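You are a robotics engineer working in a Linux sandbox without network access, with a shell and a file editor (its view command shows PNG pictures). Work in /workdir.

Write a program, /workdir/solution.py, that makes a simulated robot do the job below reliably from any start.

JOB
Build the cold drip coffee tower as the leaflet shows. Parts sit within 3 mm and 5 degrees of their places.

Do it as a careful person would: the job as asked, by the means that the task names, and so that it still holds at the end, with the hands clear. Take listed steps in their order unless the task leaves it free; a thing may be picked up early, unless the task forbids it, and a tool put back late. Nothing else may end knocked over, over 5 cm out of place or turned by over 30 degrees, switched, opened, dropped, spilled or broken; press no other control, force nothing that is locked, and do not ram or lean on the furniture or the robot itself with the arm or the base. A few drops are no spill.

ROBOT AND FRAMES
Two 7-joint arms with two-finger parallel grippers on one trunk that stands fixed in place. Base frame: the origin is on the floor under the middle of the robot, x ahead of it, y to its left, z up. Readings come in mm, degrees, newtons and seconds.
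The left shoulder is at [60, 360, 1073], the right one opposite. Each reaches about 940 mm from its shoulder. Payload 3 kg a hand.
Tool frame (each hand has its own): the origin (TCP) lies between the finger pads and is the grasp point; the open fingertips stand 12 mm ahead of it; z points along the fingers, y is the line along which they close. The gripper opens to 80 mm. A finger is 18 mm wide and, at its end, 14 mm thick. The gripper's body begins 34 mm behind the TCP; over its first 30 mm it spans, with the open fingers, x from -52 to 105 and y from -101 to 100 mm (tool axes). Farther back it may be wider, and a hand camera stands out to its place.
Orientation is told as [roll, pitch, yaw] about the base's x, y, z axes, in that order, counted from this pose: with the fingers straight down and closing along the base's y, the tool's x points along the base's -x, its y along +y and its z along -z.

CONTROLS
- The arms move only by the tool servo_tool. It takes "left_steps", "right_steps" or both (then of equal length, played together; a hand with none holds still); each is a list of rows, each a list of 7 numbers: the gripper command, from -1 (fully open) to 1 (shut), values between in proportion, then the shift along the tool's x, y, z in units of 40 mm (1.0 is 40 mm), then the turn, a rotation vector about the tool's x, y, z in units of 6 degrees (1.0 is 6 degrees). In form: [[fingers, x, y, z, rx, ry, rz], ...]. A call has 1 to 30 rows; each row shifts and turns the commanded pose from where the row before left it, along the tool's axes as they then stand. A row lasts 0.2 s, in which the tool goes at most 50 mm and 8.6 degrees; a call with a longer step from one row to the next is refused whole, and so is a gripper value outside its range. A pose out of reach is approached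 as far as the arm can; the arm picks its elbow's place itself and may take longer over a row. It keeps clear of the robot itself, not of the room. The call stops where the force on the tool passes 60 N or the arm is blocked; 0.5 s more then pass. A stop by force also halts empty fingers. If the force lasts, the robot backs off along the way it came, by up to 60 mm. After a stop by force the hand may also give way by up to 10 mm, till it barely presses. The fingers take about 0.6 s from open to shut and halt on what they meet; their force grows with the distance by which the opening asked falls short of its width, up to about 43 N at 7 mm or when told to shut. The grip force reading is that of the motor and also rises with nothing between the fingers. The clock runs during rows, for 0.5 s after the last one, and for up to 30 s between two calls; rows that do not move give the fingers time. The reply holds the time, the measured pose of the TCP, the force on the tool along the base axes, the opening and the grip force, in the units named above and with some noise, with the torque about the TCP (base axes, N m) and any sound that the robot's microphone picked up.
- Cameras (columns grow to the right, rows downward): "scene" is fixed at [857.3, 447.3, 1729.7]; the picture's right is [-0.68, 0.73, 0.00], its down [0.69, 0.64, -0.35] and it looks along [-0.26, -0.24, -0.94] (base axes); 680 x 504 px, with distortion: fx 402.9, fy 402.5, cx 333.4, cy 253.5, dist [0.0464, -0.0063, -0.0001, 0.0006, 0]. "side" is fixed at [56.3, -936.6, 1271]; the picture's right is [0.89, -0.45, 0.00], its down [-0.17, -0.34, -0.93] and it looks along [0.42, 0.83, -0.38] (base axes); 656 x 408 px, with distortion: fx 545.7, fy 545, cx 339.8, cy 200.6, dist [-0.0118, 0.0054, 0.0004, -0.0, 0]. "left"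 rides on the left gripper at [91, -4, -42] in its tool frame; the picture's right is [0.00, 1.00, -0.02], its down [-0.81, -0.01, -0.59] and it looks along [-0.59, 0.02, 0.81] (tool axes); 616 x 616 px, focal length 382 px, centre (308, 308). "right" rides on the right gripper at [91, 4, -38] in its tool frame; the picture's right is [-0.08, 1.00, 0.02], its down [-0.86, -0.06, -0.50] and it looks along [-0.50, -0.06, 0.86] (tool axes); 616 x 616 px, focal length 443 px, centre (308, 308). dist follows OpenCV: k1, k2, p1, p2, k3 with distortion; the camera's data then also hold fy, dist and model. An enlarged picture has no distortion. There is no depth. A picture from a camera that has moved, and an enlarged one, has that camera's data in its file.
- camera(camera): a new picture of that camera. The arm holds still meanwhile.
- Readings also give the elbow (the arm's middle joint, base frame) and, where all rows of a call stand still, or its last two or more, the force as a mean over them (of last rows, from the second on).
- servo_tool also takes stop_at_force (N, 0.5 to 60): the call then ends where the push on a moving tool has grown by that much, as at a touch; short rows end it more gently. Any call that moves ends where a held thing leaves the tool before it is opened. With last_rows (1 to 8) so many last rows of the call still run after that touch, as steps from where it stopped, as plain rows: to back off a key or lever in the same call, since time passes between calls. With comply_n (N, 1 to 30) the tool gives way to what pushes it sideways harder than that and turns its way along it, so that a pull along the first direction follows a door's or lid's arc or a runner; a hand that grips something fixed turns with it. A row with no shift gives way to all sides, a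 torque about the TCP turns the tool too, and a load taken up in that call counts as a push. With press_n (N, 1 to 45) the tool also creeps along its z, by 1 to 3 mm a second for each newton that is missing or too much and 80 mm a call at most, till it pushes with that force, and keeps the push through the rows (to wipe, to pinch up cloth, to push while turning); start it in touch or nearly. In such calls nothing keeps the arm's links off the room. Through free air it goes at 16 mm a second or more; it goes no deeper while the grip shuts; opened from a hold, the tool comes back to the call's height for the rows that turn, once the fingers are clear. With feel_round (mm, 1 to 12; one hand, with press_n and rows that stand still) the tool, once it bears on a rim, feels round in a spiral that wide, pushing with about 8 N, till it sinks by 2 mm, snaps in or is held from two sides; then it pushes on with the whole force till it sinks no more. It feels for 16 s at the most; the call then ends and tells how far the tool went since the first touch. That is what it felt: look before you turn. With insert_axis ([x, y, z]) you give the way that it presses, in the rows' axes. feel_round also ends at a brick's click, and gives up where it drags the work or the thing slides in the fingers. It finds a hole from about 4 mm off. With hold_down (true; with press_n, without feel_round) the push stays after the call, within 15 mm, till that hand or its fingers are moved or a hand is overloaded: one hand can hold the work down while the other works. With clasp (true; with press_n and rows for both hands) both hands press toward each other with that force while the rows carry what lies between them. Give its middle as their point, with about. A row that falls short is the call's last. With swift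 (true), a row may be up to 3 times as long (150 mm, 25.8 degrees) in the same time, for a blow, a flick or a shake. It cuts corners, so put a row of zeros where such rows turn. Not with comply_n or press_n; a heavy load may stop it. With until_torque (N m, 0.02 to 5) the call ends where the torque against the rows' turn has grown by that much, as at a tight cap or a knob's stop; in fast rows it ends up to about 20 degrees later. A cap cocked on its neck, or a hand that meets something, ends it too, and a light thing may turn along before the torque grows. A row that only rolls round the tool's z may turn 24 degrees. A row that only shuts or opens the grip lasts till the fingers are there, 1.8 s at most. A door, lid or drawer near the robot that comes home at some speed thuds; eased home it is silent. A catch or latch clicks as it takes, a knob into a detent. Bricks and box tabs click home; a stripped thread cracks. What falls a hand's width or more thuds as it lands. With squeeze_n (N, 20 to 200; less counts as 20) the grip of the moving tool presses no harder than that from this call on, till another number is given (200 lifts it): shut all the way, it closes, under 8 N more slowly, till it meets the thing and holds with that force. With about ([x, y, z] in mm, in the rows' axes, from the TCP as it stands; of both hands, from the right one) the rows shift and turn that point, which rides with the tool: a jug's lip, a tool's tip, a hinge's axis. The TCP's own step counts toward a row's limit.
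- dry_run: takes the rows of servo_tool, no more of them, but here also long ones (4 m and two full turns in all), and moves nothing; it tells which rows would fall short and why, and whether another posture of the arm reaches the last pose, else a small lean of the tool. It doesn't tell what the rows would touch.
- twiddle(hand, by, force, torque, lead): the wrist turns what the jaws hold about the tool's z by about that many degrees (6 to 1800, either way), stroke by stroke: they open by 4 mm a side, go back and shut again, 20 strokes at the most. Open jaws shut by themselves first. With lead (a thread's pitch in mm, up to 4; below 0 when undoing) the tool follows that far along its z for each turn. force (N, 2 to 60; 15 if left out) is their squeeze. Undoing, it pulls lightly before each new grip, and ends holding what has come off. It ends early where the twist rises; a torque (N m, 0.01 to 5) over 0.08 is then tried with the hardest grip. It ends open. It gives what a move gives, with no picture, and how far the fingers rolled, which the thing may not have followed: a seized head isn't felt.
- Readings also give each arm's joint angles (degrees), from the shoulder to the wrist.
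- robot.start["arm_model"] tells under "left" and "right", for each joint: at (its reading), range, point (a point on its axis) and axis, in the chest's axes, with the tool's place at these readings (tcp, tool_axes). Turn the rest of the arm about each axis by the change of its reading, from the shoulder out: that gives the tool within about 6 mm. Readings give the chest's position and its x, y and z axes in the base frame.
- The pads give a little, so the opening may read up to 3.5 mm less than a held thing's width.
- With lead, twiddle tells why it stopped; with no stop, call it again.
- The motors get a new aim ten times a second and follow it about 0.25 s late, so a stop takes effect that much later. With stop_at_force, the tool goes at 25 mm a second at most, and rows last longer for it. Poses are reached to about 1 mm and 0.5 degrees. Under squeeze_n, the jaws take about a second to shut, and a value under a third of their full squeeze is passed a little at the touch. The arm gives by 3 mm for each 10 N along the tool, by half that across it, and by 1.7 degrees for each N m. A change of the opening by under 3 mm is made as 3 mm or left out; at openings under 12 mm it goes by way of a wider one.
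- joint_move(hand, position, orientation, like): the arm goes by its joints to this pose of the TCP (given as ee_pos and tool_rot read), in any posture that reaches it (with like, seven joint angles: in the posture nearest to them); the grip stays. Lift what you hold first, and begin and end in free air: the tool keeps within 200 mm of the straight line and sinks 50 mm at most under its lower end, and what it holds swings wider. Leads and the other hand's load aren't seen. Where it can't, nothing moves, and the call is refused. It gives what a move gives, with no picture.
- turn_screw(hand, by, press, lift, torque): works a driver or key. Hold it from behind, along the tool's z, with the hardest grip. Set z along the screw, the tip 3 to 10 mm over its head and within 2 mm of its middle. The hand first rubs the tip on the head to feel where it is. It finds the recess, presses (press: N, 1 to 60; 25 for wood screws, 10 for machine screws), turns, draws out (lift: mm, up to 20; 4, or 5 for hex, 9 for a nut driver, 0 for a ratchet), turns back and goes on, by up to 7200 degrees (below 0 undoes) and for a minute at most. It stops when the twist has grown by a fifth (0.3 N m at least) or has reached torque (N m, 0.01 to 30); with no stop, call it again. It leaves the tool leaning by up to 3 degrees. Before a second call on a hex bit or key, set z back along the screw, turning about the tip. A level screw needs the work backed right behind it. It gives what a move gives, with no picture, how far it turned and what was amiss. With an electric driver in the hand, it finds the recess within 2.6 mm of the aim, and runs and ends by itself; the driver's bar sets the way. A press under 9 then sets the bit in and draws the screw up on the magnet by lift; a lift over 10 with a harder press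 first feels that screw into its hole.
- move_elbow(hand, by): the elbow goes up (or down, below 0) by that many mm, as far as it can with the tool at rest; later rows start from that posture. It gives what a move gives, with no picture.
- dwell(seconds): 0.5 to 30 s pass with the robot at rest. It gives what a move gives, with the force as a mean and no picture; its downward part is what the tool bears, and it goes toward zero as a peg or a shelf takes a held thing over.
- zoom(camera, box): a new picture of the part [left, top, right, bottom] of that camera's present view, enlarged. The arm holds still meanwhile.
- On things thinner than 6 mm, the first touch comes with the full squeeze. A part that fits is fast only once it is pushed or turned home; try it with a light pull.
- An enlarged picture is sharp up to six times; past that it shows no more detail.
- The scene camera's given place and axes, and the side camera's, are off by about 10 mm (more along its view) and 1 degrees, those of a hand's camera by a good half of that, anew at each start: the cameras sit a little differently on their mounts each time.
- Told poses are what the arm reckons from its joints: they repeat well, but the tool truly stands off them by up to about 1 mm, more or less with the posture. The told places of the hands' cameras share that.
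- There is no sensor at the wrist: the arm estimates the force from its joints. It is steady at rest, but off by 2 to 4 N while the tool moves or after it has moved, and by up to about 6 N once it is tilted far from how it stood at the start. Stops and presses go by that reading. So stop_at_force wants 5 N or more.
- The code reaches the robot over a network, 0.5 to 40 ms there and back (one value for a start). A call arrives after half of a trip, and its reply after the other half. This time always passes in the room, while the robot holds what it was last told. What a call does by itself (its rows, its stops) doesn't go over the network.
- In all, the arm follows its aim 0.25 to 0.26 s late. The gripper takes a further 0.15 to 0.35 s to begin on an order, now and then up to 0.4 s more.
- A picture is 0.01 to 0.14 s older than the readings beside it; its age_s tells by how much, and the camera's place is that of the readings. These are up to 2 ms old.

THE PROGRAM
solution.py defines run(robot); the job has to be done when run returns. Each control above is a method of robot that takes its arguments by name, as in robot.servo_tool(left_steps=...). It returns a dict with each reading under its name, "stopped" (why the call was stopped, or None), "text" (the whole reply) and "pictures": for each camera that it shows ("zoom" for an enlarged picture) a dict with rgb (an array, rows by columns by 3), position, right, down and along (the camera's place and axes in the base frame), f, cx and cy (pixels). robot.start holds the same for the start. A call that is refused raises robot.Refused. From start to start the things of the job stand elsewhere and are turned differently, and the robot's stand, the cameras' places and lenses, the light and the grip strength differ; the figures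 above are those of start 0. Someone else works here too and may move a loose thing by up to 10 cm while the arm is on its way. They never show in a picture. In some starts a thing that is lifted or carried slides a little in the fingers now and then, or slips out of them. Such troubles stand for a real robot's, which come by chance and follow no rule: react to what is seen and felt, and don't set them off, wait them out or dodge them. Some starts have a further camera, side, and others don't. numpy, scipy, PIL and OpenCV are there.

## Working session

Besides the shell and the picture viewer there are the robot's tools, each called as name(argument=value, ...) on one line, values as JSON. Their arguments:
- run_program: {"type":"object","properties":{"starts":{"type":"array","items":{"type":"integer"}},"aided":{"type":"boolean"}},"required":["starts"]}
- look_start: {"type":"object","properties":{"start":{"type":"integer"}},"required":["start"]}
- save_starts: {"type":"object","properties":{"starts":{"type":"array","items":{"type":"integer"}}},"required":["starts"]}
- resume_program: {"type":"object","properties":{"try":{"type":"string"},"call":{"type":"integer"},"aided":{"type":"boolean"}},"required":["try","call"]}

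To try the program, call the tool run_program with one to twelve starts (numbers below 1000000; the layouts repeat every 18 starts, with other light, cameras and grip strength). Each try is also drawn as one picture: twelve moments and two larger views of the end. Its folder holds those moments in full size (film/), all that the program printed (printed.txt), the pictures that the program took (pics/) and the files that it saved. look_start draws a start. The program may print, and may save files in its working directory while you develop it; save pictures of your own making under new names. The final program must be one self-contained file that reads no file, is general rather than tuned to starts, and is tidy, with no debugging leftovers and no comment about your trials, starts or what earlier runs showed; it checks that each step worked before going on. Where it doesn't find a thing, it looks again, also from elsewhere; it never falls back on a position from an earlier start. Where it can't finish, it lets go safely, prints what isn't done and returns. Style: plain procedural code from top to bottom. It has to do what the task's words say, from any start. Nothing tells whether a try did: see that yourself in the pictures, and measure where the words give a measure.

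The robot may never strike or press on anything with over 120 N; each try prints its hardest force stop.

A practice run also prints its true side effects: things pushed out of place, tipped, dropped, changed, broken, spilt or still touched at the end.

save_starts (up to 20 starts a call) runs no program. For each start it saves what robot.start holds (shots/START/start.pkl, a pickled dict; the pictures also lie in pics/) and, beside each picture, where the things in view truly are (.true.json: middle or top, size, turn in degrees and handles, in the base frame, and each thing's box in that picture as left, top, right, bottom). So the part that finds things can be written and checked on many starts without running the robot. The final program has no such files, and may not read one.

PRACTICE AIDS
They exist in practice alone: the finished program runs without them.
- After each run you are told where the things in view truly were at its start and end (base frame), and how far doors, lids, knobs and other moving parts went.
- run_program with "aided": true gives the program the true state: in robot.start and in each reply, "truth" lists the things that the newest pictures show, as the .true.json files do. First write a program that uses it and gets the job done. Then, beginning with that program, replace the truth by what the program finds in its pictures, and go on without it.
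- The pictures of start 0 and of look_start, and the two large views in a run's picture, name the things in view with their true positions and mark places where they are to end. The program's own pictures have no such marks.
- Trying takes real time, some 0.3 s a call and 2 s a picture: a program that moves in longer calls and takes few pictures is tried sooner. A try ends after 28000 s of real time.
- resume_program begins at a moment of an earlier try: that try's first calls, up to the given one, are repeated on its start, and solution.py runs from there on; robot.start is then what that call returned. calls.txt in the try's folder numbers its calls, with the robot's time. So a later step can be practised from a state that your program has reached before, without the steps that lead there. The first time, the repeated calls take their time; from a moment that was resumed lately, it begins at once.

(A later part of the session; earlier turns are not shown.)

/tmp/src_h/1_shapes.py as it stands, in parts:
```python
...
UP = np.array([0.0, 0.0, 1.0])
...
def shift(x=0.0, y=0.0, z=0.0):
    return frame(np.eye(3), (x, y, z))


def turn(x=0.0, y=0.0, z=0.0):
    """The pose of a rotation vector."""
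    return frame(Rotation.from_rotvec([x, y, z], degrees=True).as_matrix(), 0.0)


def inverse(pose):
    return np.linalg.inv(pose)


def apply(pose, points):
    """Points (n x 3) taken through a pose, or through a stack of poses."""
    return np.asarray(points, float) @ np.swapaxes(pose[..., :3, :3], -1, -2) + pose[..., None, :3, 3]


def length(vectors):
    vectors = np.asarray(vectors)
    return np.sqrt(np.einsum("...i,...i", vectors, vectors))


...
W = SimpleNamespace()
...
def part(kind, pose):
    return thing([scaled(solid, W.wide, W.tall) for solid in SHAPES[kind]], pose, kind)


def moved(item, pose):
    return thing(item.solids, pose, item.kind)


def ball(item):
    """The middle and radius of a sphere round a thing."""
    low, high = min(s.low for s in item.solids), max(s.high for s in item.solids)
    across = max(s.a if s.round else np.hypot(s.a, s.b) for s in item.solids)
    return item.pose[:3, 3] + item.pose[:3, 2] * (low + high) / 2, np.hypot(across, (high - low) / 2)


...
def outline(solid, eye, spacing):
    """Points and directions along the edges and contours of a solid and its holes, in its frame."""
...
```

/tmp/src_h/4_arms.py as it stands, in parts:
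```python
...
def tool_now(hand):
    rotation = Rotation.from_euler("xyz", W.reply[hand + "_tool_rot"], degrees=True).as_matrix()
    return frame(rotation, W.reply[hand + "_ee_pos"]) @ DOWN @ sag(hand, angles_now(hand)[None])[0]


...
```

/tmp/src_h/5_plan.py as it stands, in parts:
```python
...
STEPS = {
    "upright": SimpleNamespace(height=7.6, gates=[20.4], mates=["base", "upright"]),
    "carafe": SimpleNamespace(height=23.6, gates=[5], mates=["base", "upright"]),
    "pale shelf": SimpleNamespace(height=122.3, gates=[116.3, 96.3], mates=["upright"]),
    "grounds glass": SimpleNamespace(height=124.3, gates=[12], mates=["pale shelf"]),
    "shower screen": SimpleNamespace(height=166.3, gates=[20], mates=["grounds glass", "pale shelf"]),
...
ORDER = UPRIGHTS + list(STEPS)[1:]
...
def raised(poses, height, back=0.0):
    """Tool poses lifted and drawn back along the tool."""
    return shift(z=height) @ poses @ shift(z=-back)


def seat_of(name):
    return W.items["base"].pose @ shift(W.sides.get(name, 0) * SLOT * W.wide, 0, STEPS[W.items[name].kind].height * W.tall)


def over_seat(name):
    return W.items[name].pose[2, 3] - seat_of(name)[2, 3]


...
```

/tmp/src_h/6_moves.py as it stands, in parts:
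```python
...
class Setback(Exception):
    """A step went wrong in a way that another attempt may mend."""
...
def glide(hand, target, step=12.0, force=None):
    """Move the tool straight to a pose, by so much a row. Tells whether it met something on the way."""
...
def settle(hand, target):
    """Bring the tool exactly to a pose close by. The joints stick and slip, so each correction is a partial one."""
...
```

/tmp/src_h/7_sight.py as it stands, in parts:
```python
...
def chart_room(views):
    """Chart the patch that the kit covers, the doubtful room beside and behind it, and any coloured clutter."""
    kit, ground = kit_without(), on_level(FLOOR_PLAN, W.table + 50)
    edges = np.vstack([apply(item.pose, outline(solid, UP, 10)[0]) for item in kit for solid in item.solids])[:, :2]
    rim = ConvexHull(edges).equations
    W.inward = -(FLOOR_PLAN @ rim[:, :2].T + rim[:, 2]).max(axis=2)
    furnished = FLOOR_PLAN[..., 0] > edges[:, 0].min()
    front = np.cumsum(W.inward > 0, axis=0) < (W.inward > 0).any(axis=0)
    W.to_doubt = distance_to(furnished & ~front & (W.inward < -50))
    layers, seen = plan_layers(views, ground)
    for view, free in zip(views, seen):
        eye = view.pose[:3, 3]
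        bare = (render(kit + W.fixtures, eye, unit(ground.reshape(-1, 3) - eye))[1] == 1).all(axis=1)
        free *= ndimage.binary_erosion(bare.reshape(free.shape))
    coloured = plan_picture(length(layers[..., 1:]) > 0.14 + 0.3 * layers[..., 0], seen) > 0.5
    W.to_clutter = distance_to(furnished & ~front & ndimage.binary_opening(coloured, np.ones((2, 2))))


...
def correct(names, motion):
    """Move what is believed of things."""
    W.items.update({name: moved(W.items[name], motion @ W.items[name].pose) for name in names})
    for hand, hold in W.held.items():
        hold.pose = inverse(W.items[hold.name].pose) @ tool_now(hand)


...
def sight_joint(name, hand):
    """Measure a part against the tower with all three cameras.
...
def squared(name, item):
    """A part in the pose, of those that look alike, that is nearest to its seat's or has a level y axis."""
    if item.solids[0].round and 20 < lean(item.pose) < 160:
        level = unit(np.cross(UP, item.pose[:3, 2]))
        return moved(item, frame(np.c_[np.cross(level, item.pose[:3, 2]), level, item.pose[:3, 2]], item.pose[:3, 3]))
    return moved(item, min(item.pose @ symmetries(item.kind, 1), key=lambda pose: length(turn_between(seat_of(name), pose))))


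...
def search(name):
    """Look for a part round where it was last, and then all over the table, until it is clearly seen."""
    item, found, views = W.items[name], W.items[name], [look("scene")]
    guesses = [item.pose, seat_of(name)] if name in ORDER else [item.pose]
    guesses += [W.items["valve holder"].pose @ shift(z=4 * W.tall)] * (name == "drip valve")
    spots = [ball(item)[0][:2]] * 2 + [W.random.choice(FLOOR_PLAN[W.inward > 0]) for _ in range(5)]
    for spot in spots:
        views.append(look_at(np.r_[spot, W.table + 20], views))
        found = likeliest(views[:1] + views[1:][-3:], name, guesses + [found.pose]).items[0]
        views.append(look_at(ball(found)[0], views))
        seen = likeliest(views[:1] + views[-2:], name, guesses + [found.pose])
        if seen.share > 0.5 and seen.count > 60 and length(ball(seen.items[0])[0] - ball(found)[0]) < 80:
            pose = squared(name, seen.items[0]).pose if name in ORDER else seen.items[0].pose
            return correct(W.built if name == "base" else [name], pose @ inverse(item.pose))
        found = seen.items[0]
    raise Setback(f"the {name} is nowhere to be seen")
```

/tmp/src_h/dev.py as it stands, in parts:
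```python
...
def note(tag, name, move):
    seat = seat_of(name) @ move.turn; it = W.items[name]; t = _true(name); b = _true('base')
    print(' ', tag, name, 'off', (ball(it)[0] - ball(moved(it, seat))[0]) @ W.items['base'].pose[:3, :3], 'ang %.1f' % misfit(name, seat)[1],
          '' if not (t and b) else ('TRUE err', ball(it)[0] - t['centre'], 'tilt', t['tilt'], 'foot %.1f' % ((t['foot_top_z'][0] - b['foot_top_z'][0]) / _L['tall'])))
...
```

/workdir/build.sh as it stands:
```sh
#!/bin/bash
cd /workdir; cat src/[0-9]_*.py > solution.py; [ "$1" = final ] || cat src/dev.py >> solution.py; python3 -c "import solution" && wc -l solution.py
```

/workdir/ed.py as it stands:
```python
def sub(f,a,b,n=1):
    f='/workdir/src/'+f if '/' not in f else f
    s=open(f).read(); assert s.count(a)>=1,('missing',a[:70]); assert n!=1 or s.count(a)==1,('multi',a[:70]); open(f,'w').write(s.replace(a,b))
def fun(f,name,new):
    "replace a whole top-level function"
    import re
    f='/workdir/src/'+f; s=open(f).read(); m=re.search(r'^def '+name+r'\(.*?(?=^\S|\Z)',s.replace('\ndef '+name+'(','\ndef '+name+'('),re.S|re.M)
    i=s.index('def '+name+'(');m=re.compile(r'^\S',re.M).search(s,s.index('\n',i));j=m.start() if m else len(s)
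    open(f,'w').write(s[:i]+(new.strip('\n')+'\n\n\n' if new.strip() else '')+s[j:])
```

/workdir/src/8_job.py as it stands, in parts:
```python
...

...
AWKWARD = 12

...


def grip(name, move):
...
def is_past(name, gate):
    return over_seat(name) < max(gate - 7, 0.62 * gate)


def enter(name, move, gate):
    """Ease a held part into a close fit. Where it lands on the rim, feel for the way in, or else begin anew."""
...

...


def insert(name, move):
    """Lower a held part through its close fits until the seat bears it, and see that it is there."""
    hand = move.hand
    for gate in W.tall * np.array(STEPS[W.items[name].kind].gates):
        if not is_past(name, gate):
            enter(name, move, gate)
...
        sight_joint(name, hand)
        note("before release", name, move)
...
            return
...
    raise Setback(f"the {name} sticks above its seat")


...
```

```bash
cd /workdir && cp -r src /tmp/src_h && cat ed.py && cat build.sh && cat > /tmp/e.py <<'EOF'
import sys; sys.path.insert(0,'/workdir')
from ed import *
fun('8_job.py','insert','''def centre(name, move, height):
    """Bring a held part onto its seat's axis, so high over the seat."""
    settle(move.hand, shift(z=height) @ seat_of(name) @ move.turn @ W.held[move.hand].pose)


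def insert(name, move):
    """Lower a held part through its close fits until the seat bears it, and see that it is there."""
    hand = move.hand
    for gate in W.tall * np.array(STEPS[W.items[name].kind].gates):
        if not is_past(name, gate):
            enter(name, move, gate)
    for leeway in (1.3, 1.8, np.inf):
        if over_seat(name) < 4 or not glide(hand, raised(tool_now(hand), 3 - over_seat(name)), 3, force=7):
            if name in LOOSE:
                centre(name, move, 2.8)
            if over_seat(name) > 1.5:
                glide(hand, raised(tool_now(hand), -6 - over_seat(name)), 0.5, force=5)
        sight_joint(name, hand)
        note("before release", name, move)
        centred = name not in LOOSE or length((W.items[name].pose - seat_of(name))[:2, 3]) < leeway
        if centred and over_seat(name) < np.clip(0.5 * gate, 3.3, 9):
            return
        centre(name, move, over_seat(name) + 1.5)
    raise Setback(f"the {name} sticks above its seat")
''')
sub('8_job.py','''AWKWARD = 12
''','''
# The cost above which a part is better moved to another spot first.
AWKWARD = 12

# The parts that have play in their seats.
LOOSE = ["grounds glass", "shower screen", "water tank"]
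''')
EOF
python3 /tmp/e.py; grep -n "centre\b" src/[0-9]*.py | cut -c1-150
```

```text
def sub(f,a,b,n=1):
    f='/workdir/src/'+f if '/' not in f else f
    s=open(f).read(); assert s.count(a)>=1,('missing',a[:70]); assert n!=1 or s.count(a)==1,('multi',a[:70]); open(f,'w').write(s.replace(a,b))
def fun(f,name,new):
    "replace a whole top-level function"
    import re
    f='/workdir/src/'+f; s=open(f).read(); m=re.search(r'^def '+name+r'\(.*?(?=^\S|\Z)',s.replace('\ndef '+name+'(','\ndef '+name+'('),re.S|re.M)
    i=s.index('def '+name+'(');m=re.compile(r'^\S',re.M).search(s,s.index('\n',i));j=m.start() if m else len(s)
    open(f,'w').write(s[:i]+(new.strip('\n')+'\n\n\n' if new.strip() else '')+s[j:])
#!/bin/bash
cd /workdir; cat src/[0-9]_*.py > solution.py; [ "$1" = final ] || cat src/dev.py >> solution.py; python3 -c "import solution" && wc -l solution.py
src/2_vision.py:36:                           centre=np.array([picture["cx"], picture["cy"]]) - 0.5)
src/2_vision.py:50:    return local[..., :2] / np.maximum(local[..., 2:], 1e-3) * view.f + view.centre
src/2_vision.py:54:    return unit(np.c_[(pixels - view.centre) / view.f, np.ones(len(pixels))] @ view.pose[:3, :3].T)
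src/4_arms.py:159:    links = [thing([drum(0.9 * size, -0.9 * size, 0.9 * size)], shift(*centre))
src/4_arms.py:160:             for *centre, size in arm_spheres(hand, angles[None])[0]]
src/7_sight.py:147:    for body, (label, names, centre, spread) in enumerate((("tower", mates, gate, [3, 3, 2, 0, 0, 1.5]),
src/7_sight.py:149:        fits = [fit([view], [W.items[key] for key in names], kit_without(*names), spread, centre) for view in views]
src/7_sight.py:154:            mix[:3, 12 + 3 * number:15 + 3 * number] = centre[:3, :3].T
src/7_sight.py:155:            ray = np.r_[(inverse(centre) @ views[number].pose)[:3, 3], 0, 0, 0]
src/8_job.py:119:def centre(name, move, height):
src/8_job.py:133:                centre(name, move, 2.8)
src/8_job.py:141:        centre(name, move, over_seat(name) + 1.5)
```

```bash
cd /workdir && sed -n 135,245p src/1_shapes.py; cat src/2_vision.py
```

```text
def ball(item):
    """The middle and radius of a sphere round a thing."""
    low, high = min(s.low for s in item.solids), max(s.high for s in item.solids)
    across = max(s.a if s.round else np.hypot(s.a, s.b) for s in item.solids)
    return item.pose[:3, 3] + item.pose[:3, 2] * (low + high) / 2, np.hypot(across, (high - low) / 2)


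def solid_distance(solid, points):
    """Signed distances from points, in the solid's frame, to the solid."""
    x, y = points[..., 0] - solid.x, points[..., 1]
    gaps = [abs(points[..., 2] - (solid.low + solid.high) / 2) - (solid.high - solid.low) / 2]
    gaps += [np.hypot(x, y) - solid.a] if solid.round else [abs(x) - solid.a, abs(y) - solid.b]
    result = np.sqrt(sum(np.maximum(gap, 0) ** 2 for gap in gaps)) + np.minimum(np.max(gaps, axis=0), 0)
    for hole in solid.holes:
        if hole.a > 15 and hole.low == solid.low and not solid.round:
            result = np.maximum(result, hole.a - np.hypot(x, y))
    return result


def ray_span(solid, eye, rays):
    """Where rays from the eye enter and leave a solid, its holes aside. They miss where enter >= leave."""
    eye, half_z = eye - (solid.x, 0, (solid.low + solid.high) / 2), (solid.high - solid.low) / 2
    slabs, enter, leave = [(UP, half_z)], -np.inf, np.inf
    if solid.round:
        flat = rays[:, 0] ** 2 + rays[:, 1] ** 2
        middle = -(rays[:, :2] @ eye[:2]) / flat
        half = np.sqrt(np.maximum(middle ** 2 - (eye[:2] @ eye[:2] - solid.a ** 2) / flat, 0))
        enter, leave = middle - half, middle + half
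    else:
        for axis, half in zip(np.eye(3), (solid.a, solid.b)):
            slabs += [(axis, half)] + [(axis + side * UP, half + half_z - solid.bevel) for side in (-1, 1) if solid.bevel]
    for normal, half in slabs:
        speed = rays @ normal
        middle, spread = -(eye @ normal) / speed, abs(half / speed)
        enter, leave = np.maximum(enter, middle - spread), np.minimum(leave, middle + spread)
    return np.maximum(enter, 0), leave


def sheen(solid, points, rays):
    """How much of the table the faces of a dark box mirror at these points: most when seen at a grazing angle."""
    middle = (solid.low + solid.high) / 2
    outside = abs(points - middle * UP) - (solid.a, solid.b, solid.high - solid.bevel - middle)
    return np.interp(abs(rays[np.arange(len(rays)), outside.argmax(axis=1)]), (0.18, 0.42), (0.8, 0))


def render(items, eye, rays):
    """The depth of the first opaque hit along each ray and the colour to expect there (nan if unknown)."""
    depth, colour, panes = np.full(len(rays), np.inf), np.ones((len(rays), 3)), []
    for item in items:
        middle, radius = ball(item)
        near = np.flatnonzero(length(middle - eye) ** 2 - (rays @ (middle - eye)) ** 2 < radius ** 2)
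        local_eye, local_rays = (eye - item.pose[:3, 3]) @ item.pose[:3, :3], rays[near] @ item.pose[:3, :3] + 1e-9
        for solid in item.solids if len(near) else ():
            enter, leave = ray_span(solid, local_eye, local_rays)
            hit, far_wall, light = enter, leave, np.ones(len(near))
            for hole in solid.holes:
                start, end = ray_span(hole, local_eye, local_rays)
                into = (start < end) & (start < enter + 1e-4)
                hit, far_wall = np.where(into, end, hit), np.where(start < end, end, enter)
                if hole.a < 10 and solid.stuff != "teal":
                    light[into & (end > enter + 4)] = 0.4
            if solid.stuff in CLEARNESS:
                for wall in (np.where(hit == enter, enter, leave), far_wall):
                    panes.append((near, np.where(wall < leave - 1e-4, wall, np.inf), solid.stuff))
                continue
            in_front, met = enter < depth[near], hit < np.minimum(leave - 1e-4, depth[near])
            depth[near[met]], colour[near[met]] = hit[met], COLOURS.get(solid.stuff, np.nan)
            if solid.stuff == "dark" and not solid.round:
                mirrored = sheen(solid, local_eye + enter[met, None] * local_rays[met], local_rays[met])
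                colour[near[met]] += mirrored[:, None] * (1 - colour[near[met]])
            colour[near[in_front]] *= light[in_front, None]
    for near, wall, stuff in panes:
        behind = near[wall < depth[near]]
        colour[behind] = CLEARNESS[stuff] * (colour[behind] - COLOURS["glass"]) + COLOURS["glass"]
    return depth, colour


def outline(solid, eye, spacing):
    """Points and directions along the edges and contours of a solid and its holes, in its frame."""
    points, ways, lines = [], [], []
    if solid.round:
        angles = np.linspace(0, 2 * np.pi, int(2 * np.pi * solid.a / spacing) + 8, endpoint=False)
        for z in (solid.low, solid.high):
            points.append(np.c_[solid.a * np.cos(angles), solid.a * np.sin(angles), np.full(len(angles), z)])
            ways.append(np.c_[-np.sin(angles), np.cos(angles), 0 * angles])
        spread = np.arccos(min(1.0, solid.a / (np.hypot(eye[0], eye[1]) + 1e-9)))
        angles = np.arctan2(eye[1], eye[0]) + np.array([-spread, spread])
        corners = solid.a * np.c_[np.cos(angles), np.sin(angles)]
    else:
        for inset in sorted({solid.bevel, 0.0}, reverse=True):
            corners = np.array([(-1, -1), (1, -1), (1, 1), (-1, 1)]) * (solid.a - inset, solid.b - inset) + (solid.x, 0)
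            levels = solid.low + solid.bevel - inset, solid.high - solid.bevel + inset
            lines += [((*corners[k - 1], z), (*corners[k], z)) for k in range(4) for z in levels]
    lines += [((*corner, solid.low + solid.bevel), (*corner, solid.high - solid.bevel)) for corner in corners]
    for start, end in np.array(lines, float):
        count = int(length(end - start) / spacing) + 1
        points.append(start + ((np.arange(count) + 0.5) / count)[:, None] * (end - start))
        ways.append(np.tile(unit(end - start), (count, 1)))
    for hole in solid.holes:
        hole_points, hole_ways = outline(hole, eye, spacing)
        points.append(hole_points)
        ways.append(hole_ways)
    return np.vstack(points), np.vstack(ways)


# ---------------------------------------------------------------------------------------------
# Pictures, and fitting shapes to their edges
# ---------------------------------------------------------------------------------------------

# Brightness counts for less than the two colour differences, because shadows change it.
FEATURES = np.array([[0.12, 0.12, 0.12], [1.0, -1.0, 0.0], [0.0, 1.0, -1.0]], np.float32)


def camera_pose(picture):
    axes = np.array([picture["right"], picture["down"], picture["along"]], float).T
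    return frame(Rotation.from_matrix(axes).as_matrix(), picture["position"])


def mount(hand):
    """The pose of a hand's camera in its tool frame."""
    return shift(*W.trim[hand][:3]) @ turn(*W.trim[hand][3:6]) @ W.told_mount[hand]


def sag(hand, angles):
    """For rows of joint readings, how the tool stands off its told pose through the joints' small offsets."""
    poses = forward(hand, np.vstack([angles, angles + W.trim[hand][6:]]))[0]
    return inverse(poses[:len(angles)]) @ poses[len(angles):]


def pose_views(views):
    """Set where the views were truly taken from."""
    for hand in {view.camera for view in views}:
        own = [view for view in views if view.camera == hand]
        for view, pose in zip(own, sag(hand, np.array([view.angles for view in own])) @ mount(hand)):
            view.pose = view.tool @ pose


def make_view(picture, camera):
    """A picture with where it was taken from and the parts of the robot that may hide things in it."""
    view = SimpleNamespace(rgb=np.asarray(picture["rgb"]), camera=camera, f=picture["f"],
                           centre=np.array([picture["cx"], picture["cy"]]) - 0.5)
    if camera in HANDS:
        view.angles, view.tool = angles_now(camera), camera_pose(picture) @ inverse(W.told_mount[camera])
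        view.blinds = robot_now(other(camera)) + robot_now(camera)[-9:-2]
        pose_views([view])
        if camera in W.post_aim and is_at(camera, W.post[camera]):
            view.pose = W.post_aim[camera] @ view.pose
    else:
        view.pose, view.blinds = W.scene, robot_now("left") + robot_now("right")
    return view


def project(view, points):
    local = (points - view.pose[:3, 3]) @ view.pose[:3, :3]
    return local[..., :2] / np.maximum(local[..., 2:], 1e-3) * view.f + view.centre


def rays_through(view, pixels):
    return unit(np.c_[(pixels - view.centre) / view.f, np.ones(len(pixels))] @ view.pose[:3, :3].T)


def in_picture(view, pixels, margin=0):
    return ((pixels >= margin) & (pixels <= np.array(view.rgb.shape[1::-1]) - 1 - margin)).all(axis=-1)


def sample(image, pixels):
    pixels = np.clip(pixels, -1, 4000).astype(np.float32)
    return cv2.remap(image, pixels[..., 0], pixels[..., 1], cv2.INTER_LINEAR, borderMode=cv2.BORDER_REPLICATE)


def features(view):
    """How each pixel differs from the table's colour."""
    if not hasattr(view, "features"):
        view.features = (view.rgb / W.white[view.camera] - 1).astype(np.float32) @ FEATURES.T
    return view.features


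def expected_edges(view, items, others):
    """The points on the things where the view should show an edge: place, pixel, normal and colour step.

    Pale wood that stands up from the table may be in deep shade, so it has darker steps as well.
    """
    eye, points, ways, stuffs = view.pose[:3, 3], [], [], []
    for item in items:
        spacing = max(0.8, 4 * length(ball(item)[0] - eye) / view.f)
        for solid in item.solids:
            local, way = outline(solid, (eye - item.pose[:3, 3]) @ item.pose[:3, :3], spacing)
            points.append(apply(item.pose, local))
            ways.append(way @ item.pose[:3, :3].T)
            stuffs += [str(solid.stuff)] * len(local)
    keep = in_picture(view, project(view, np.vstack(points)), 5)
    points, ways, stuffs = np.vstack(points)[keep], np.vstack(ways)[keep], np.array(stuffs)[keep]
    pixels = project(view, points)
    normals = unit(project(view, points + 0.1 * ways) - pixels)[:, ::-1] * (1, -1)
    beside = np.vstack([pixels + offset * normals for offset in (-2.5, -0.25, 0.25, 2.5)])
    depth, colour = render([*items, *others, *view.blinds], eye, rays_through(view, beside))
    depth, colour = depth.reshape(4, -1), (colour @ FEATURES.T).reshape(4, -1, 3)
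    step = colour[2] - colour[1]
    alone = length(colour[1] - colour[0]) + length(colour[3] - colour[2]) < 0.5 * length(step)
    keep = alone & (length(step) > 0.03) & (np.maximum(depth[1], depth[2]) > length(points - eye) - 1)
    shade = np.where((depth[1] < depth[2])[:, None], colour[1], -colour[2])
    shade *= ((stuffs == "pale") & (points[:, 2] > W.table + 22))[:, None]
    return SimpleNamespace(points=points[keep], pixels=pixels[keep], normals=normals[keep],
                           steps=np.array([(step + share * shade)[keep] for share in (0, 0.55, 0.8)]),
                           shiny=np.isin(stuffs[keep], ("steel", "sieve")))


def edge_strengths(view, edges, reach):
    """For each edge point and each pixel offset along its normal, the share of its colour step seen there."""
    offsets = np.arange(-reach, reach + 1)[None, :, None]
    across = edges.pixels[:, None] + offsets * edges.normals[:, None]
    along = edges.normals[:, None, ::-1] * (1, -1)
    profile = sum(sample(features(view), across + k * along) for k in (-1.5, 0, 1.5)) / 3
    slope = 4.0 * ndimage.gaussian_filter1d(profile, 1.1, axis=1, order=1)
    size = length(edges.steps)[..., None]
    seen = np.einsum("nlc,knc->knl", slope, edges.steps) / size
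    strength = (seen * np.abs(seen) / np.maximum(size, 0.12)).max(axis=0) / (length(slope) + 1e-6)
    strength[edges.shiny] = abs(slope[edges.shiny, :, 0]) / 0.09
    return np.maximum(strength, 0) * in_picture(view, across, 1)


def measure_edges(views, items, others, pivot, spread):
    """Edge strengths in all views, with how far each edge moves for each of the fit's unknowns."""
    found = []
    for view in views:
        edges = expected_edges(view, items, others)
        if len(edges.points):
            seen = apply(inverse(view.pose), edges.points)
            pull = np.c_[edges.normals, -(edges.normals * seen[:, :2]).sum(axis=1) / seen[:, 2]]
            pull = (pull * view.f / seen[:, 2:]) @ view.pose[:3, :3].T
            arms, local = apply(inverse(pivot), edges.points), pull @ pivot[:3, :3]
            stretch = apply(inverse(items[0].pose), edges.points) * (pull @ items[0].pose[:3, :3])
            slopes = np.c_[local, np.radians(np.cross(arms, local)), stretch[:, :2].sum(axis=1), stretch[:, 2]]
            found.append((view, edges, slopes))
    if not found:
        return None
    slopes = np.vstack([entry[2] for entry in found])
    reach = int(np.clip(np.percentile(2.5 * length(slopes * spread) + length(slopes[:, :3]), 90), 6, 140))
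    weights = np.concatenate([np.clip(length(edges.steps[0]) / 0.25, 0.3, 1) for _, edges, _ in found])
    return np.vstack([edge_strengths(view, edges, reach) for view, edges, _ in found]), slopes, weights


def search_edges(strength, slopes, weights, spread):
    """The change of the unknowns that lays most edge points on edges, by a narrowing random search."""
    pick = W.random.permutation(len(slopes))[:400]
    score, slopes = (np.minimum(strength[pick], 0.6) * weights[pick, None]).astype(np.float32), slopes[pick]
    reach, rows = score.shape[1] // 2, np.arange(len(pick))
    best, scatter = np.zeros((1, len(spread))), 1.0
    for _ in range(8):
        blur = 0.15 * scatter * np.median(length(slopes * spread))
        soft = ndimage.gaussian_filter1d(ndimage.maximum_filter1d(score, 1 + 2 * int(blur), axis=1), blur + 0.5, axis=1)
        tries = best[W.random.integers(len(best), size=900)] + scatter * W.random.normal(size=(900, len(spread)))
        tries = np.vstack([best, tries * (spread > 1e-6)])
        columns = np.clip(np.rint((tries * spread) @ slopes.T).astype(int) + reach, 0, 2 * reach)
        merit = soft[rows, columns].mean(axis=1) * (1 - 0.01 * (tries ** 2).sum(axis=1))
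        best, scatter = tries[np.argsort(-merit)[:20]], 0.6 * scatter
    return best[0] * spread


def edge_offsets(strength):
    """The offset of the nearest clear edge from each edge point, and whether there is one."""
    reach, rows = strength.shape[1] // 2, np.arange(len(strength))
    inner = strength[:, 1:-1]
    peaks = inner * (inner >= strength[:, :-2]) * (inner > strength[:, 2:])
    column = np.argmax(peaks / (1 + (np.arange(1 - reach, reach) / 3.0) ** 2), axis=1)
    before, top, after = (strength[rows, column + k] for k in range(3))
    fine = np.clip(0.5 * (after - before) / np.maximum(2 * top - before - after, 1e-6), -1, 1)
    return column + 1 - reach + fine, peaks[rows, column] > 0.22


def motion_of(change, pivot):
    return pivot @ shift(*change[:3]) @ turn(*change[3:6]) @ inverse(pivot)


def fit(views, items, others, spread, pivot=None):
    """Move things together, as one body, onto their edges in the views.

    spread is how far they may be off: shifts and turns in the pivot's axes and, if given, changes of the two
    scales. Returns the fitted things, the change, the share of their edges that was seen, and the normal
    equations that these edges set for the change.
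    """
    spread = np.r_[spread, np.zeros(8 - len(spread))] + 1e-9
    pivot = shift(*ball(items[0])[0]) if pivot is None else pivot
    result = SimpleNamespace(items=items, share=0.0, count=0, change=np.zeros(8))
    for searched in (1.0, 0.2, 0.0, 0.0):
        measured = measure_edges(views, result.items, others, pivot, searched * spread)
        if measured is None:
            return SimpleNamespace(items=items, share=0.0, count=0, change=np.zeros(8))
        strength, slopes, weights = measured
        if searched:
            result.change += search_edges(strength, slopes, weights, searched * spread)
        else:
            offsets, clear = edge_offsets(strength)
            noise = np.hypot(0.5, 0.25 * length(slopes[:, :3]))
            slopes, wanted = slopes / noise[:, None], (offsets + slopes @ result.change) / noise
            for _ in range(6):
                misses = wanted - slopes @ result.change
                trust = 0.2 * weights * clear / (1 + misses ** 2 / 2) ** 2
                result.normal, result.pull = slopes.T @ (trust[:, None] * slopes), slopes.T @ (trust * wanted)
                result.change = np.linalg.solve(result.normal + np.diag(spread ** -2.0), result.pull)
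            result.share, result.count = np.average(clear & (abs(misses) < 2.2), weights=weights), len(weights)
        result.items = [thing([scaled(solid, *(1 + result.change[6:])) for solid in item.solids],
                              motion_of(result.change, pivot) @ item.pose, item.kind) for item in items]
    return result


def best_fit(views, items, others, spread, pivot=None):
    """A fit within the usual spread or, where that leaves edges unseen, a clearly better one from farther off."""
    best = fit(views, items, others, spread, pivot)
    for widening in (3, 7):
        if best.share < 0.6:
            far = fit(views, items, others, np.where(np.array(spread) > 1.5, widening, 1) * spread, pivot)
            far = fit(views, far.items, others, spread, pivot)
            best = far if far.share > best.share + 0.1 and far.count > 0.6 * best.count else best
    return best
```

```bash
cd /workdir && cat src/3_survey.py
```

```text
# ---------------------------------------------------------------------------------------------
# Making sense of the survey: cameras, table, leaflet and parts
# ---------------------------------------------------------------------------------------------

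HANDS = ("left", "right")
SIDES = {"left": 1, "right": -1}
CELL = 2.5
MAP = np.stack(np.meshgrid(np.arange(440, 1040, CELL), np.arange(-520, 820, CELL), indexing="ij"), axis=-1)

# The height at which a standing part shows best from above, and the turn after which it looks the same.
PLAN_VIEWS = {"base": (28, 180), "pale shelf": (14, 180), "dark shelf": (14, 180), "valve holder": (28, 90),
              "carafe": (32, 0), "grounds glass": (42, 0), "shower screen": (2, 0), "water tank": (14, 0),
              "tank lid": (19, 0)}

# The angles from upright at which a part can rest on the table, the usual one first.
RESTS = {**dict.fromkeys(SHAPES, (0,)), **dict.fromkeys(("carafe", "grounds glass", "water tank"), (0, 90, 180)),
         "upright": (90,), "shower screen": (0, 127), "drip valve": (92,), "tank lid": (0, 180)}


def crossings(views, seen_by, rays):
    """For pairs of rays from two views each: by how much they miss each other, where, and how far away."""
    poses = np.array([view.pose for view in views])[seen_by]
    first, second = np.einsum("nkij,nkj->kni", poses[..., :3, :3], rays)
    between, normal = poses[:, 1, :3, 3] - poses[:, 0, :3, 3], np.cross(first, second)
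    size = length(normal) + 1e-9
    depth = (np.cross(between, second) * normal).sum(axis=1) / size ** 2
    return (normal * between).sum(axis=1) / size, poses[:, 0, :3, 3] + first * depth[:, None], depth


def match_views(views):
    """Marks seen in two views, mostly those on the leaflet: the views' numbers and the rays in their frames."""
    sift, marks, seen_by, rays = cv2.SIFT_create(contrastThreshold=0.03), [], [], []
    for number, view in enumerate(views):
        grey = cv2.cvtColor(view.rgb, cv2.COLOR_RGB2GRAY)
        keys, codes = sift.detectAndCompute(cv2.convertScaleAbs(grey, alpha=130 / max(np.median(grey), 1)), None)
        if len(keys) > 1:
            pixels = np.array([key.pt for key in keys]) - 0.25
            marks.append((number, rays_through(view, pixels) @ view.pose[:3, :3], codes))
    for (a, rays_a, codes_a), (b, rays_b, codes_b) in itertools.combinations(marks, 2):
        for best, second in cv2.BFMatcher().knnMatch(codes_a, codes_b, k=2):
            if best.distance < 0.72 * second.distance:
                seen_by.append((a, b))
                rays.append((rays_a[best.queryIdx], rays_b[best.trainIdx]))
    seen_by, rays = np.array(seen_by), np.array(rays)
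    miss, _, depth = crossings(views, seen_by, rays)
    good = (abs(miss) < 30) & (depth > 180) & (depth < 1000)
    return seen_by[good], rays[good]


def make_rays_meet(views, matches, free, tolerances):
    """Adjust the free trims (camera shift, camera turn, joint offsets) until matched rays meet."""
    stiffness = np.tile(np.repeat([0.003, 0.01, 0.7], [3, 3, 7])[free], 2)

    def misses(values):
        W.trim["left"][free], W.trim["right"][free] = values.reshape(2, -1)
        pose_views(views)
        return np.r_[crossings(views, *matches)[0], np.tile(stiffness * values, 100)]

    for tolerance in tolerances:
        values = np.concatenate([W.trim[hand][free] for hand in HANDS])
        misses(least_squares(misses, values, loss="cauchy", f_scale=tolerance, max_nfev=12).x)


def sight_fingers(views, hand):
    """Shift a camera on its mount so that it sees its own finger pads where they are."""
    pieces = [(box(9, 2, -6, 12), 1), (box(8.5, 3.25, -5.4, 10.2, "pad"), 6.25),
              (box(8.5, 2.5, -5.4, 10.2, "finger"), 12), (box(9.5, 9, -25, -5.5), 16.5)]
    half = W.reply[hand + "_gripper_width"] / 2
    tips = [thing([solid], shift(y=side * (half + y))) for side in (-1, 1) for solid, y in pieces]
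    own = [SimpleNamespace(**{**vars(view), "pose": mount(hand), "blinds": []}) for view in views if view.camera == hand]
    result = fit(own, tips, [], [2, 2, 2, 0.2, 0.2, 0.2], np.eye(4))
    if result.share > 0.6:
        W.trim[hand][:3] -= result.change[:3]


def calibrate(views):
    """Find how each camera sits on its hand and how each joint is off. Returns the places of the marks used."""
    W.white = {hand: np.median([view.rgb[::4, ::4] for view in views if view.camera == hand], axis=(0, 1, 2))
               for hand in HANDS}
    matches = match_views(views)
    make_rays_meet(views, matches, slice(0, 6), (4.0, 1.2))
    make_rays_meet(views, matches, slice(0, 12), (0.5,))
    for hand in HANDS:
        sight_fingers(views, hand)
    make_rays_meet(views, matches, slice(3, 12), (0.8, 0.4))
    miss, points, _ = crossings(views, *matches)
    return points[abs(miss) < 0.8]


def find_leaflet(marks):
    """A slab round the leaflet, from the plane that holds most of the marks above the table."""
    marks = marks[abs(marks[:, 2] - W.table - 180) < 160]
    trios = marks[W.random.integers(len(marks), size=(200, 3))]
    normals = np.cross(trios[:, 1] - trios[:, 0], trios[:, 2] - trios[:, 0])
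    on_plane = abs(np.einsum("tnc,tc->tn", marks - trios[:, :1], normals)) < 2.5 * length(normals)[:, None]
    marks = marks[on_plane[on_plane.sum(axis=1).argmax()]]
    marks = marks[cKDTree(marks).query(marks, [12])[0][:, 0] < 45]
    normal = np.linalg.svd(marks - marks.mean(axis=0), full_matrices=False)[2][2]
    normal *= np.sign(normal[0])
    across = unit(np.cross(UP, normal))
    pose = frame(np.c_[normal, across, np.cross(normal, across)], marks.mean(axis=0))
    local = apply(inverse(pose), marks)
    (_, right, low), (_, left, high) = local.min(axis=0), local.max(axis=0)
    return thing([box(50, (left - right) / 2 + 20, low - 60, high + 25, x=50)], pose @ shift(y=(left + right) / 2))


def on_level(cells, height):
    return np.concatenate([cells, np.full((*cells.shape[:-1], 1), height)], axis=-1)


def unblinded(view, pixels):
    """Whether pixels lie in the picture and off the robot's own hands."""
    if not hasattr(view, "free"):
        rows, columns = np.mgrid[0:view.rgb.shape[0] + 4:4, 0:view.rgb.shape[1] + 4:4]
        depth, _ = render(view.blinds, view.pose[:3, 3], rays_through(view, np.c_[columns.ravel(), rows.ravel()]))
        view.free = ndimage.minimum_filter(np.isinf(depth).reshape(rows.shape), 3).astype(np.float32)
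    return in_picture(view, pixels) & (sample(view.free, pixels / 4) > 0.99)


def plan_layers(views, points, image_of=features):
    """What each view shows at points of a level grid, and which of them it sees."""
    pixels = [project(view, points) for view in views]
    return (np.array([sample(image_of(view), at) for view, at in zip(views, pixels)]),
            np.array([unblinded(view, at) for view, at in zip(views, pixels)], np.float32))


def plan_picture(layers, seen):
    weights = seen.reshape(seen.shape + (1,) * (layers.ndim - seen.ndim))
    return (layers * weights).sum(axis=0) / np.maximum(weights.sum(axis=0), 1)


def find_table(views):
    """Set the table's colour in each camera and, from where the flat parts agree in all views, its rough height."""
    cells, eye_height = MAP[40:170:2, 180:400:2], np.mean([view.pose[2, 3] for view in views])
    heights, discord = eye_height - np.arange(260, 600, 3.0), []
    for height in heights:
        layers, seen = plan_layers(views, on_level(cells, height))
        mean, shared = plan_picture(layers, seen), seen * (seen.sum(axis=0) > 2)
        discord.append((length(layers - mean) ** 2 * shared).sum() / (length(layers) ** 2 * shared).sum())
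    W.table = heights[np.argmin(discord)] - 12
    for hand in HANDS:
        own = [view for view in views if view.camera == hand]
        layers, seen = plan_layers(own, on_level(cells, W.table), lambda view: view.rgb)
        colours = layers[seen > 0].astype(float)
        tint = colours / W.white[hand]
        W.white[hand] = np.median(colours[np.ptp(tint, axis=1) < 0.15 * tint.mean(axis=1)], axis=0)
    for view in views:
        del view.features


def speckle(view):
    """Small dark dots, as on the shower screen."""
    grey = cv2.GaussianBlur(np.log(view.rgb.mean(axis=2, dtype=np.float32) + 8), (0, 0), 0.7)
    ring = cv2.circle(np.zeros((7, 7), np.uint8), (3, 3), 3, 1)
    return np.clip(cv2.erode(grey, ring) - grey - 0.04, 0, 0.15)


def roundness(grey, radius):
    """The share of a circle round each cell of a plan picture that lies on an edge."""
    slope_x, slope_y = (ndimage.gaussian_filter(grey, 0.7, order=order) for order in ((1, 0), (0, 1)))
    angles, shares = np.radians(np.arange(0, 360, 15)), []
    for x, y in zip(np.cos(angles), np.sin(angles)):
        edge = np.clip(140 * (abs(slope_x * x + slope_y * y) - 2 * abs(slope_y * x - slope_x * y)), 0, 1)
        shares.append(ndimage.shift(edge, (-radius * x / CELL, -radius * y / CELL), order=1))
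    return np.mean(shares, axis=0)


def resting(kind, side=0):
    """A part at the origin of the table, standing as in the tower or turned onto its side or head."""
    item = part(kind, turn(y=side))
    points = apply(item.pose, np.vstack([outline(solid, UP, 2.0)[0] for solid in item.solids]))
    middle = ball(item)[0]
    return moved(item, shift(-middle[0], -middle[1], W.table - points[:, 2].min()) @ item.pose)


def likeness(picture, item, height):
    """How much each cell of a plan picture looks like the middle of the thing, from 0 to 1."""
    half = int(ball(item)[1] / CELL) + 4
    cells = CELL * np.stack(np.mgrid[-half:half + 1, -half:half + 1], axis=-1)
    points, pattern, body = on_level(cells, height).reshape(-1, 3), 0.0, False
    for eye in np.array([(-250, -150, 420), (-250, 150, 420), (-80, 0, 420)]) + height * UP:
        colour = np.nan_to_num(render([item], eye, unit(points - eye))[1], nan=1.1).reshape(*cells.shape[:2], 3)
        pattern, body = pattern + (colour - 1) @ FEATURES.T / 3, body | (colour != 1).any(axis=2)
    mask = ndimage.binary_fill_holes(ndimage.binary_dilation(body, iterations=3))

    def mean(image, kernel):
        return cv2.filter2D(image, -1, (kernel / mask.sum()).astype(np.float32))

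    common = sum(mean(picture[..., k], pattern[..., k]) for k in range(3))
    level, power = mean(picture, mask), mean(length(picture) ** 2, mask)
    own_level, own_power = pattern[mask].mean(axis=0), np.mean(length(pattern[mask]) ** 2)
    own_variance = own_power - own_level @ own_level
    same_colour = common / np.sqrt((power + 0.2 * own_power) * own_power)
    same_form = (common - level @ own_level) / np.sqrt((power - length(level) ** 2 + 0.2 * own_variance) * own_variance)
    return np.maximum(same_colour, 0) * np.maximum(same_form, 0)


def candidates(views, kind, others, side=0):
    """The likeliest poses of a part on the table, clear of the other things."""
    item = resting(kind, side)
    height, period = (ball(item)[0][2] - W.table + 5, 360 * (side < 180)) if side else PLAN_VIEWS[kind]
    points = on_level(MAP, W.table + height * (1 if side else W.tall))
    yaws = np.arange(0, max(period, 1), 6.0)
    picture = plan_picture(*plan_layers(views, points))
    if kind == "shower screen":
        speckles = cv2.GaussianBlur(plan_picture(*plan_layers(views, points, speckle)), (0, 0), 12 / CELL)
        rim = 1 if side else roundness(picture[..., 0], item.solids[0].a)
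        scores = np.array([(speckles + 0.001) * rim ** 2] * len(yaws))
    else:
        scores = np.array([likeness(picture, moved(item, turn(z=yaw) @ item.pose), points[0, 0, 2]) for yaw in yaws])
    floor = on_level(MAP, W.table + 5)
    for other in others:
        away = length(floor - ball(other)[0])
        near = away < ball(other)[1] + 20
        gap = np.min([solid_distance(solid, apply(inverse(other.pose), floor[near])) for solid in other.solids], axis=0)
        scores[:, near] *= (gap > 8) & (away[near] > 20)
    found, toppled = [], period == 360 and item.solids[0].round
    for _ in range(8 if toppled else 3):
        best, *cell = np.unravel_index(np.argmax(scores), scores.shape)
        found.append(moved(item, shift(*MAP[tuple(cell)]) @ turn(z=yaws[best]) @ item.pose))
        alike = abs((yaws - yaws[best] + 180) % 360 - 180) <= (42 if toppled else 180)
        scores[alike[:, None, None] & (length(MAP - MAP[tuple(cell)]) < 35)] = -1
    return found


def sliding(kind, across, turning):
    """The spread of a thing that can only slide and turn on the table."""
    return [across, across, 0, 0, 0, 0 if SHAPES[kind][0].round else turning]


def merit(result):
    return result.share * min(result.count, 60)


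def locate(views, kind, others, side):
    """The best fit of a part anywhere on the table."""
    spread = [6, 6, 0, 0, 0, 10 if SHAPES[kind][0].round else 4] if side % 180 else sliding(kind, 6, 4)
    return max((fit(views, [item], others, spread) for item in candidates(views, kind, others, side)), key=merit)


def measure_kit(views):
    """Set the kit's two scales and the table's height from an upright and the pale shelf."""
    W.wide = W.tall = 1.0
    for kind, side, scales in (("upright", 90, (0.08, 0.08)), ("pale shelf", 0, (0.04, 0)), ("upright", 90, (0, 0.03))):
        fits = [fit(views, [item], [], [7, 7, 3, 0, 0, 3, *scales]) for item in candidates(views, kind, [], side)]
        change = max(fits, key=lambda result: result.share).change
        W.table, W.wide, W.tall = W.table + change[2], W.wide * (1 + change[6]), W.tall * (1 + change[7])
```

```bash
cd /workdir && cat > /tmp/e.py <<'EOF'
import sys; sys.path.insert(0,'/workdir')
from ed import *
sub('8_job.py',' centre(name, move,',' centre_over_seat(name, move,',0)
fun('3_survey.py','resting','''def rim_points(item, spacing):
    return apply(item.pose, np.vstack([outline(solid, UP, spacing)[0] for solid in item.solids]))


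def under_table(item):
    """How far a thing's lowest point lies under the table top."""
    return W.table - rim_points(item, 2.0)[:, 2].min()


def resting(kind, side=0):
    """A part at the origin of the table, standing as in the tower or turned onto its side or head."""
    item = part(kind, turn(y=side))
    return moved(item, shift(*-ball(item)[0][:2], under_table(item)) @ item.pose)
''')
sub('7_sight.py','np.vstack([apply(item.pose, outline(solid, UP, 10)[0]) for item in kit for solid in item.solids])[:, :2]','np.vstack([rim_points(item, 10) for item in kit])[:, :2]')
sub('7_sight.py','''        if seen.share > 0.5 and seen.count > 60 and length(ball(seen.items[0])[0] - ball(found)[0]) < 80:
            pose = squared(name, seen.items[0]).pose if name in ORDER else seen.items[0].pose
            return correct(W.built if name == "base" else [name], pose @ inverse(item.pose))
        found = seen.items[0]
''','''        aimed_at, found = found, seen.items[0]
        if seen.share > 0.5 and seen.count > 60 and length(ball(found)[0] - ball(aimed_at)[0]) < 80:
            pose = shift(z=max(under_table(found), 0)) @ (squared(name, found) if name in ORDER else found).pose
            return correct(W.built if name == "base" else [name], pose @ inverse(item.pose))
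''')
EOF
python3 /tmp/e.py && ./build.sh
```

```text
2133 solution.py
```

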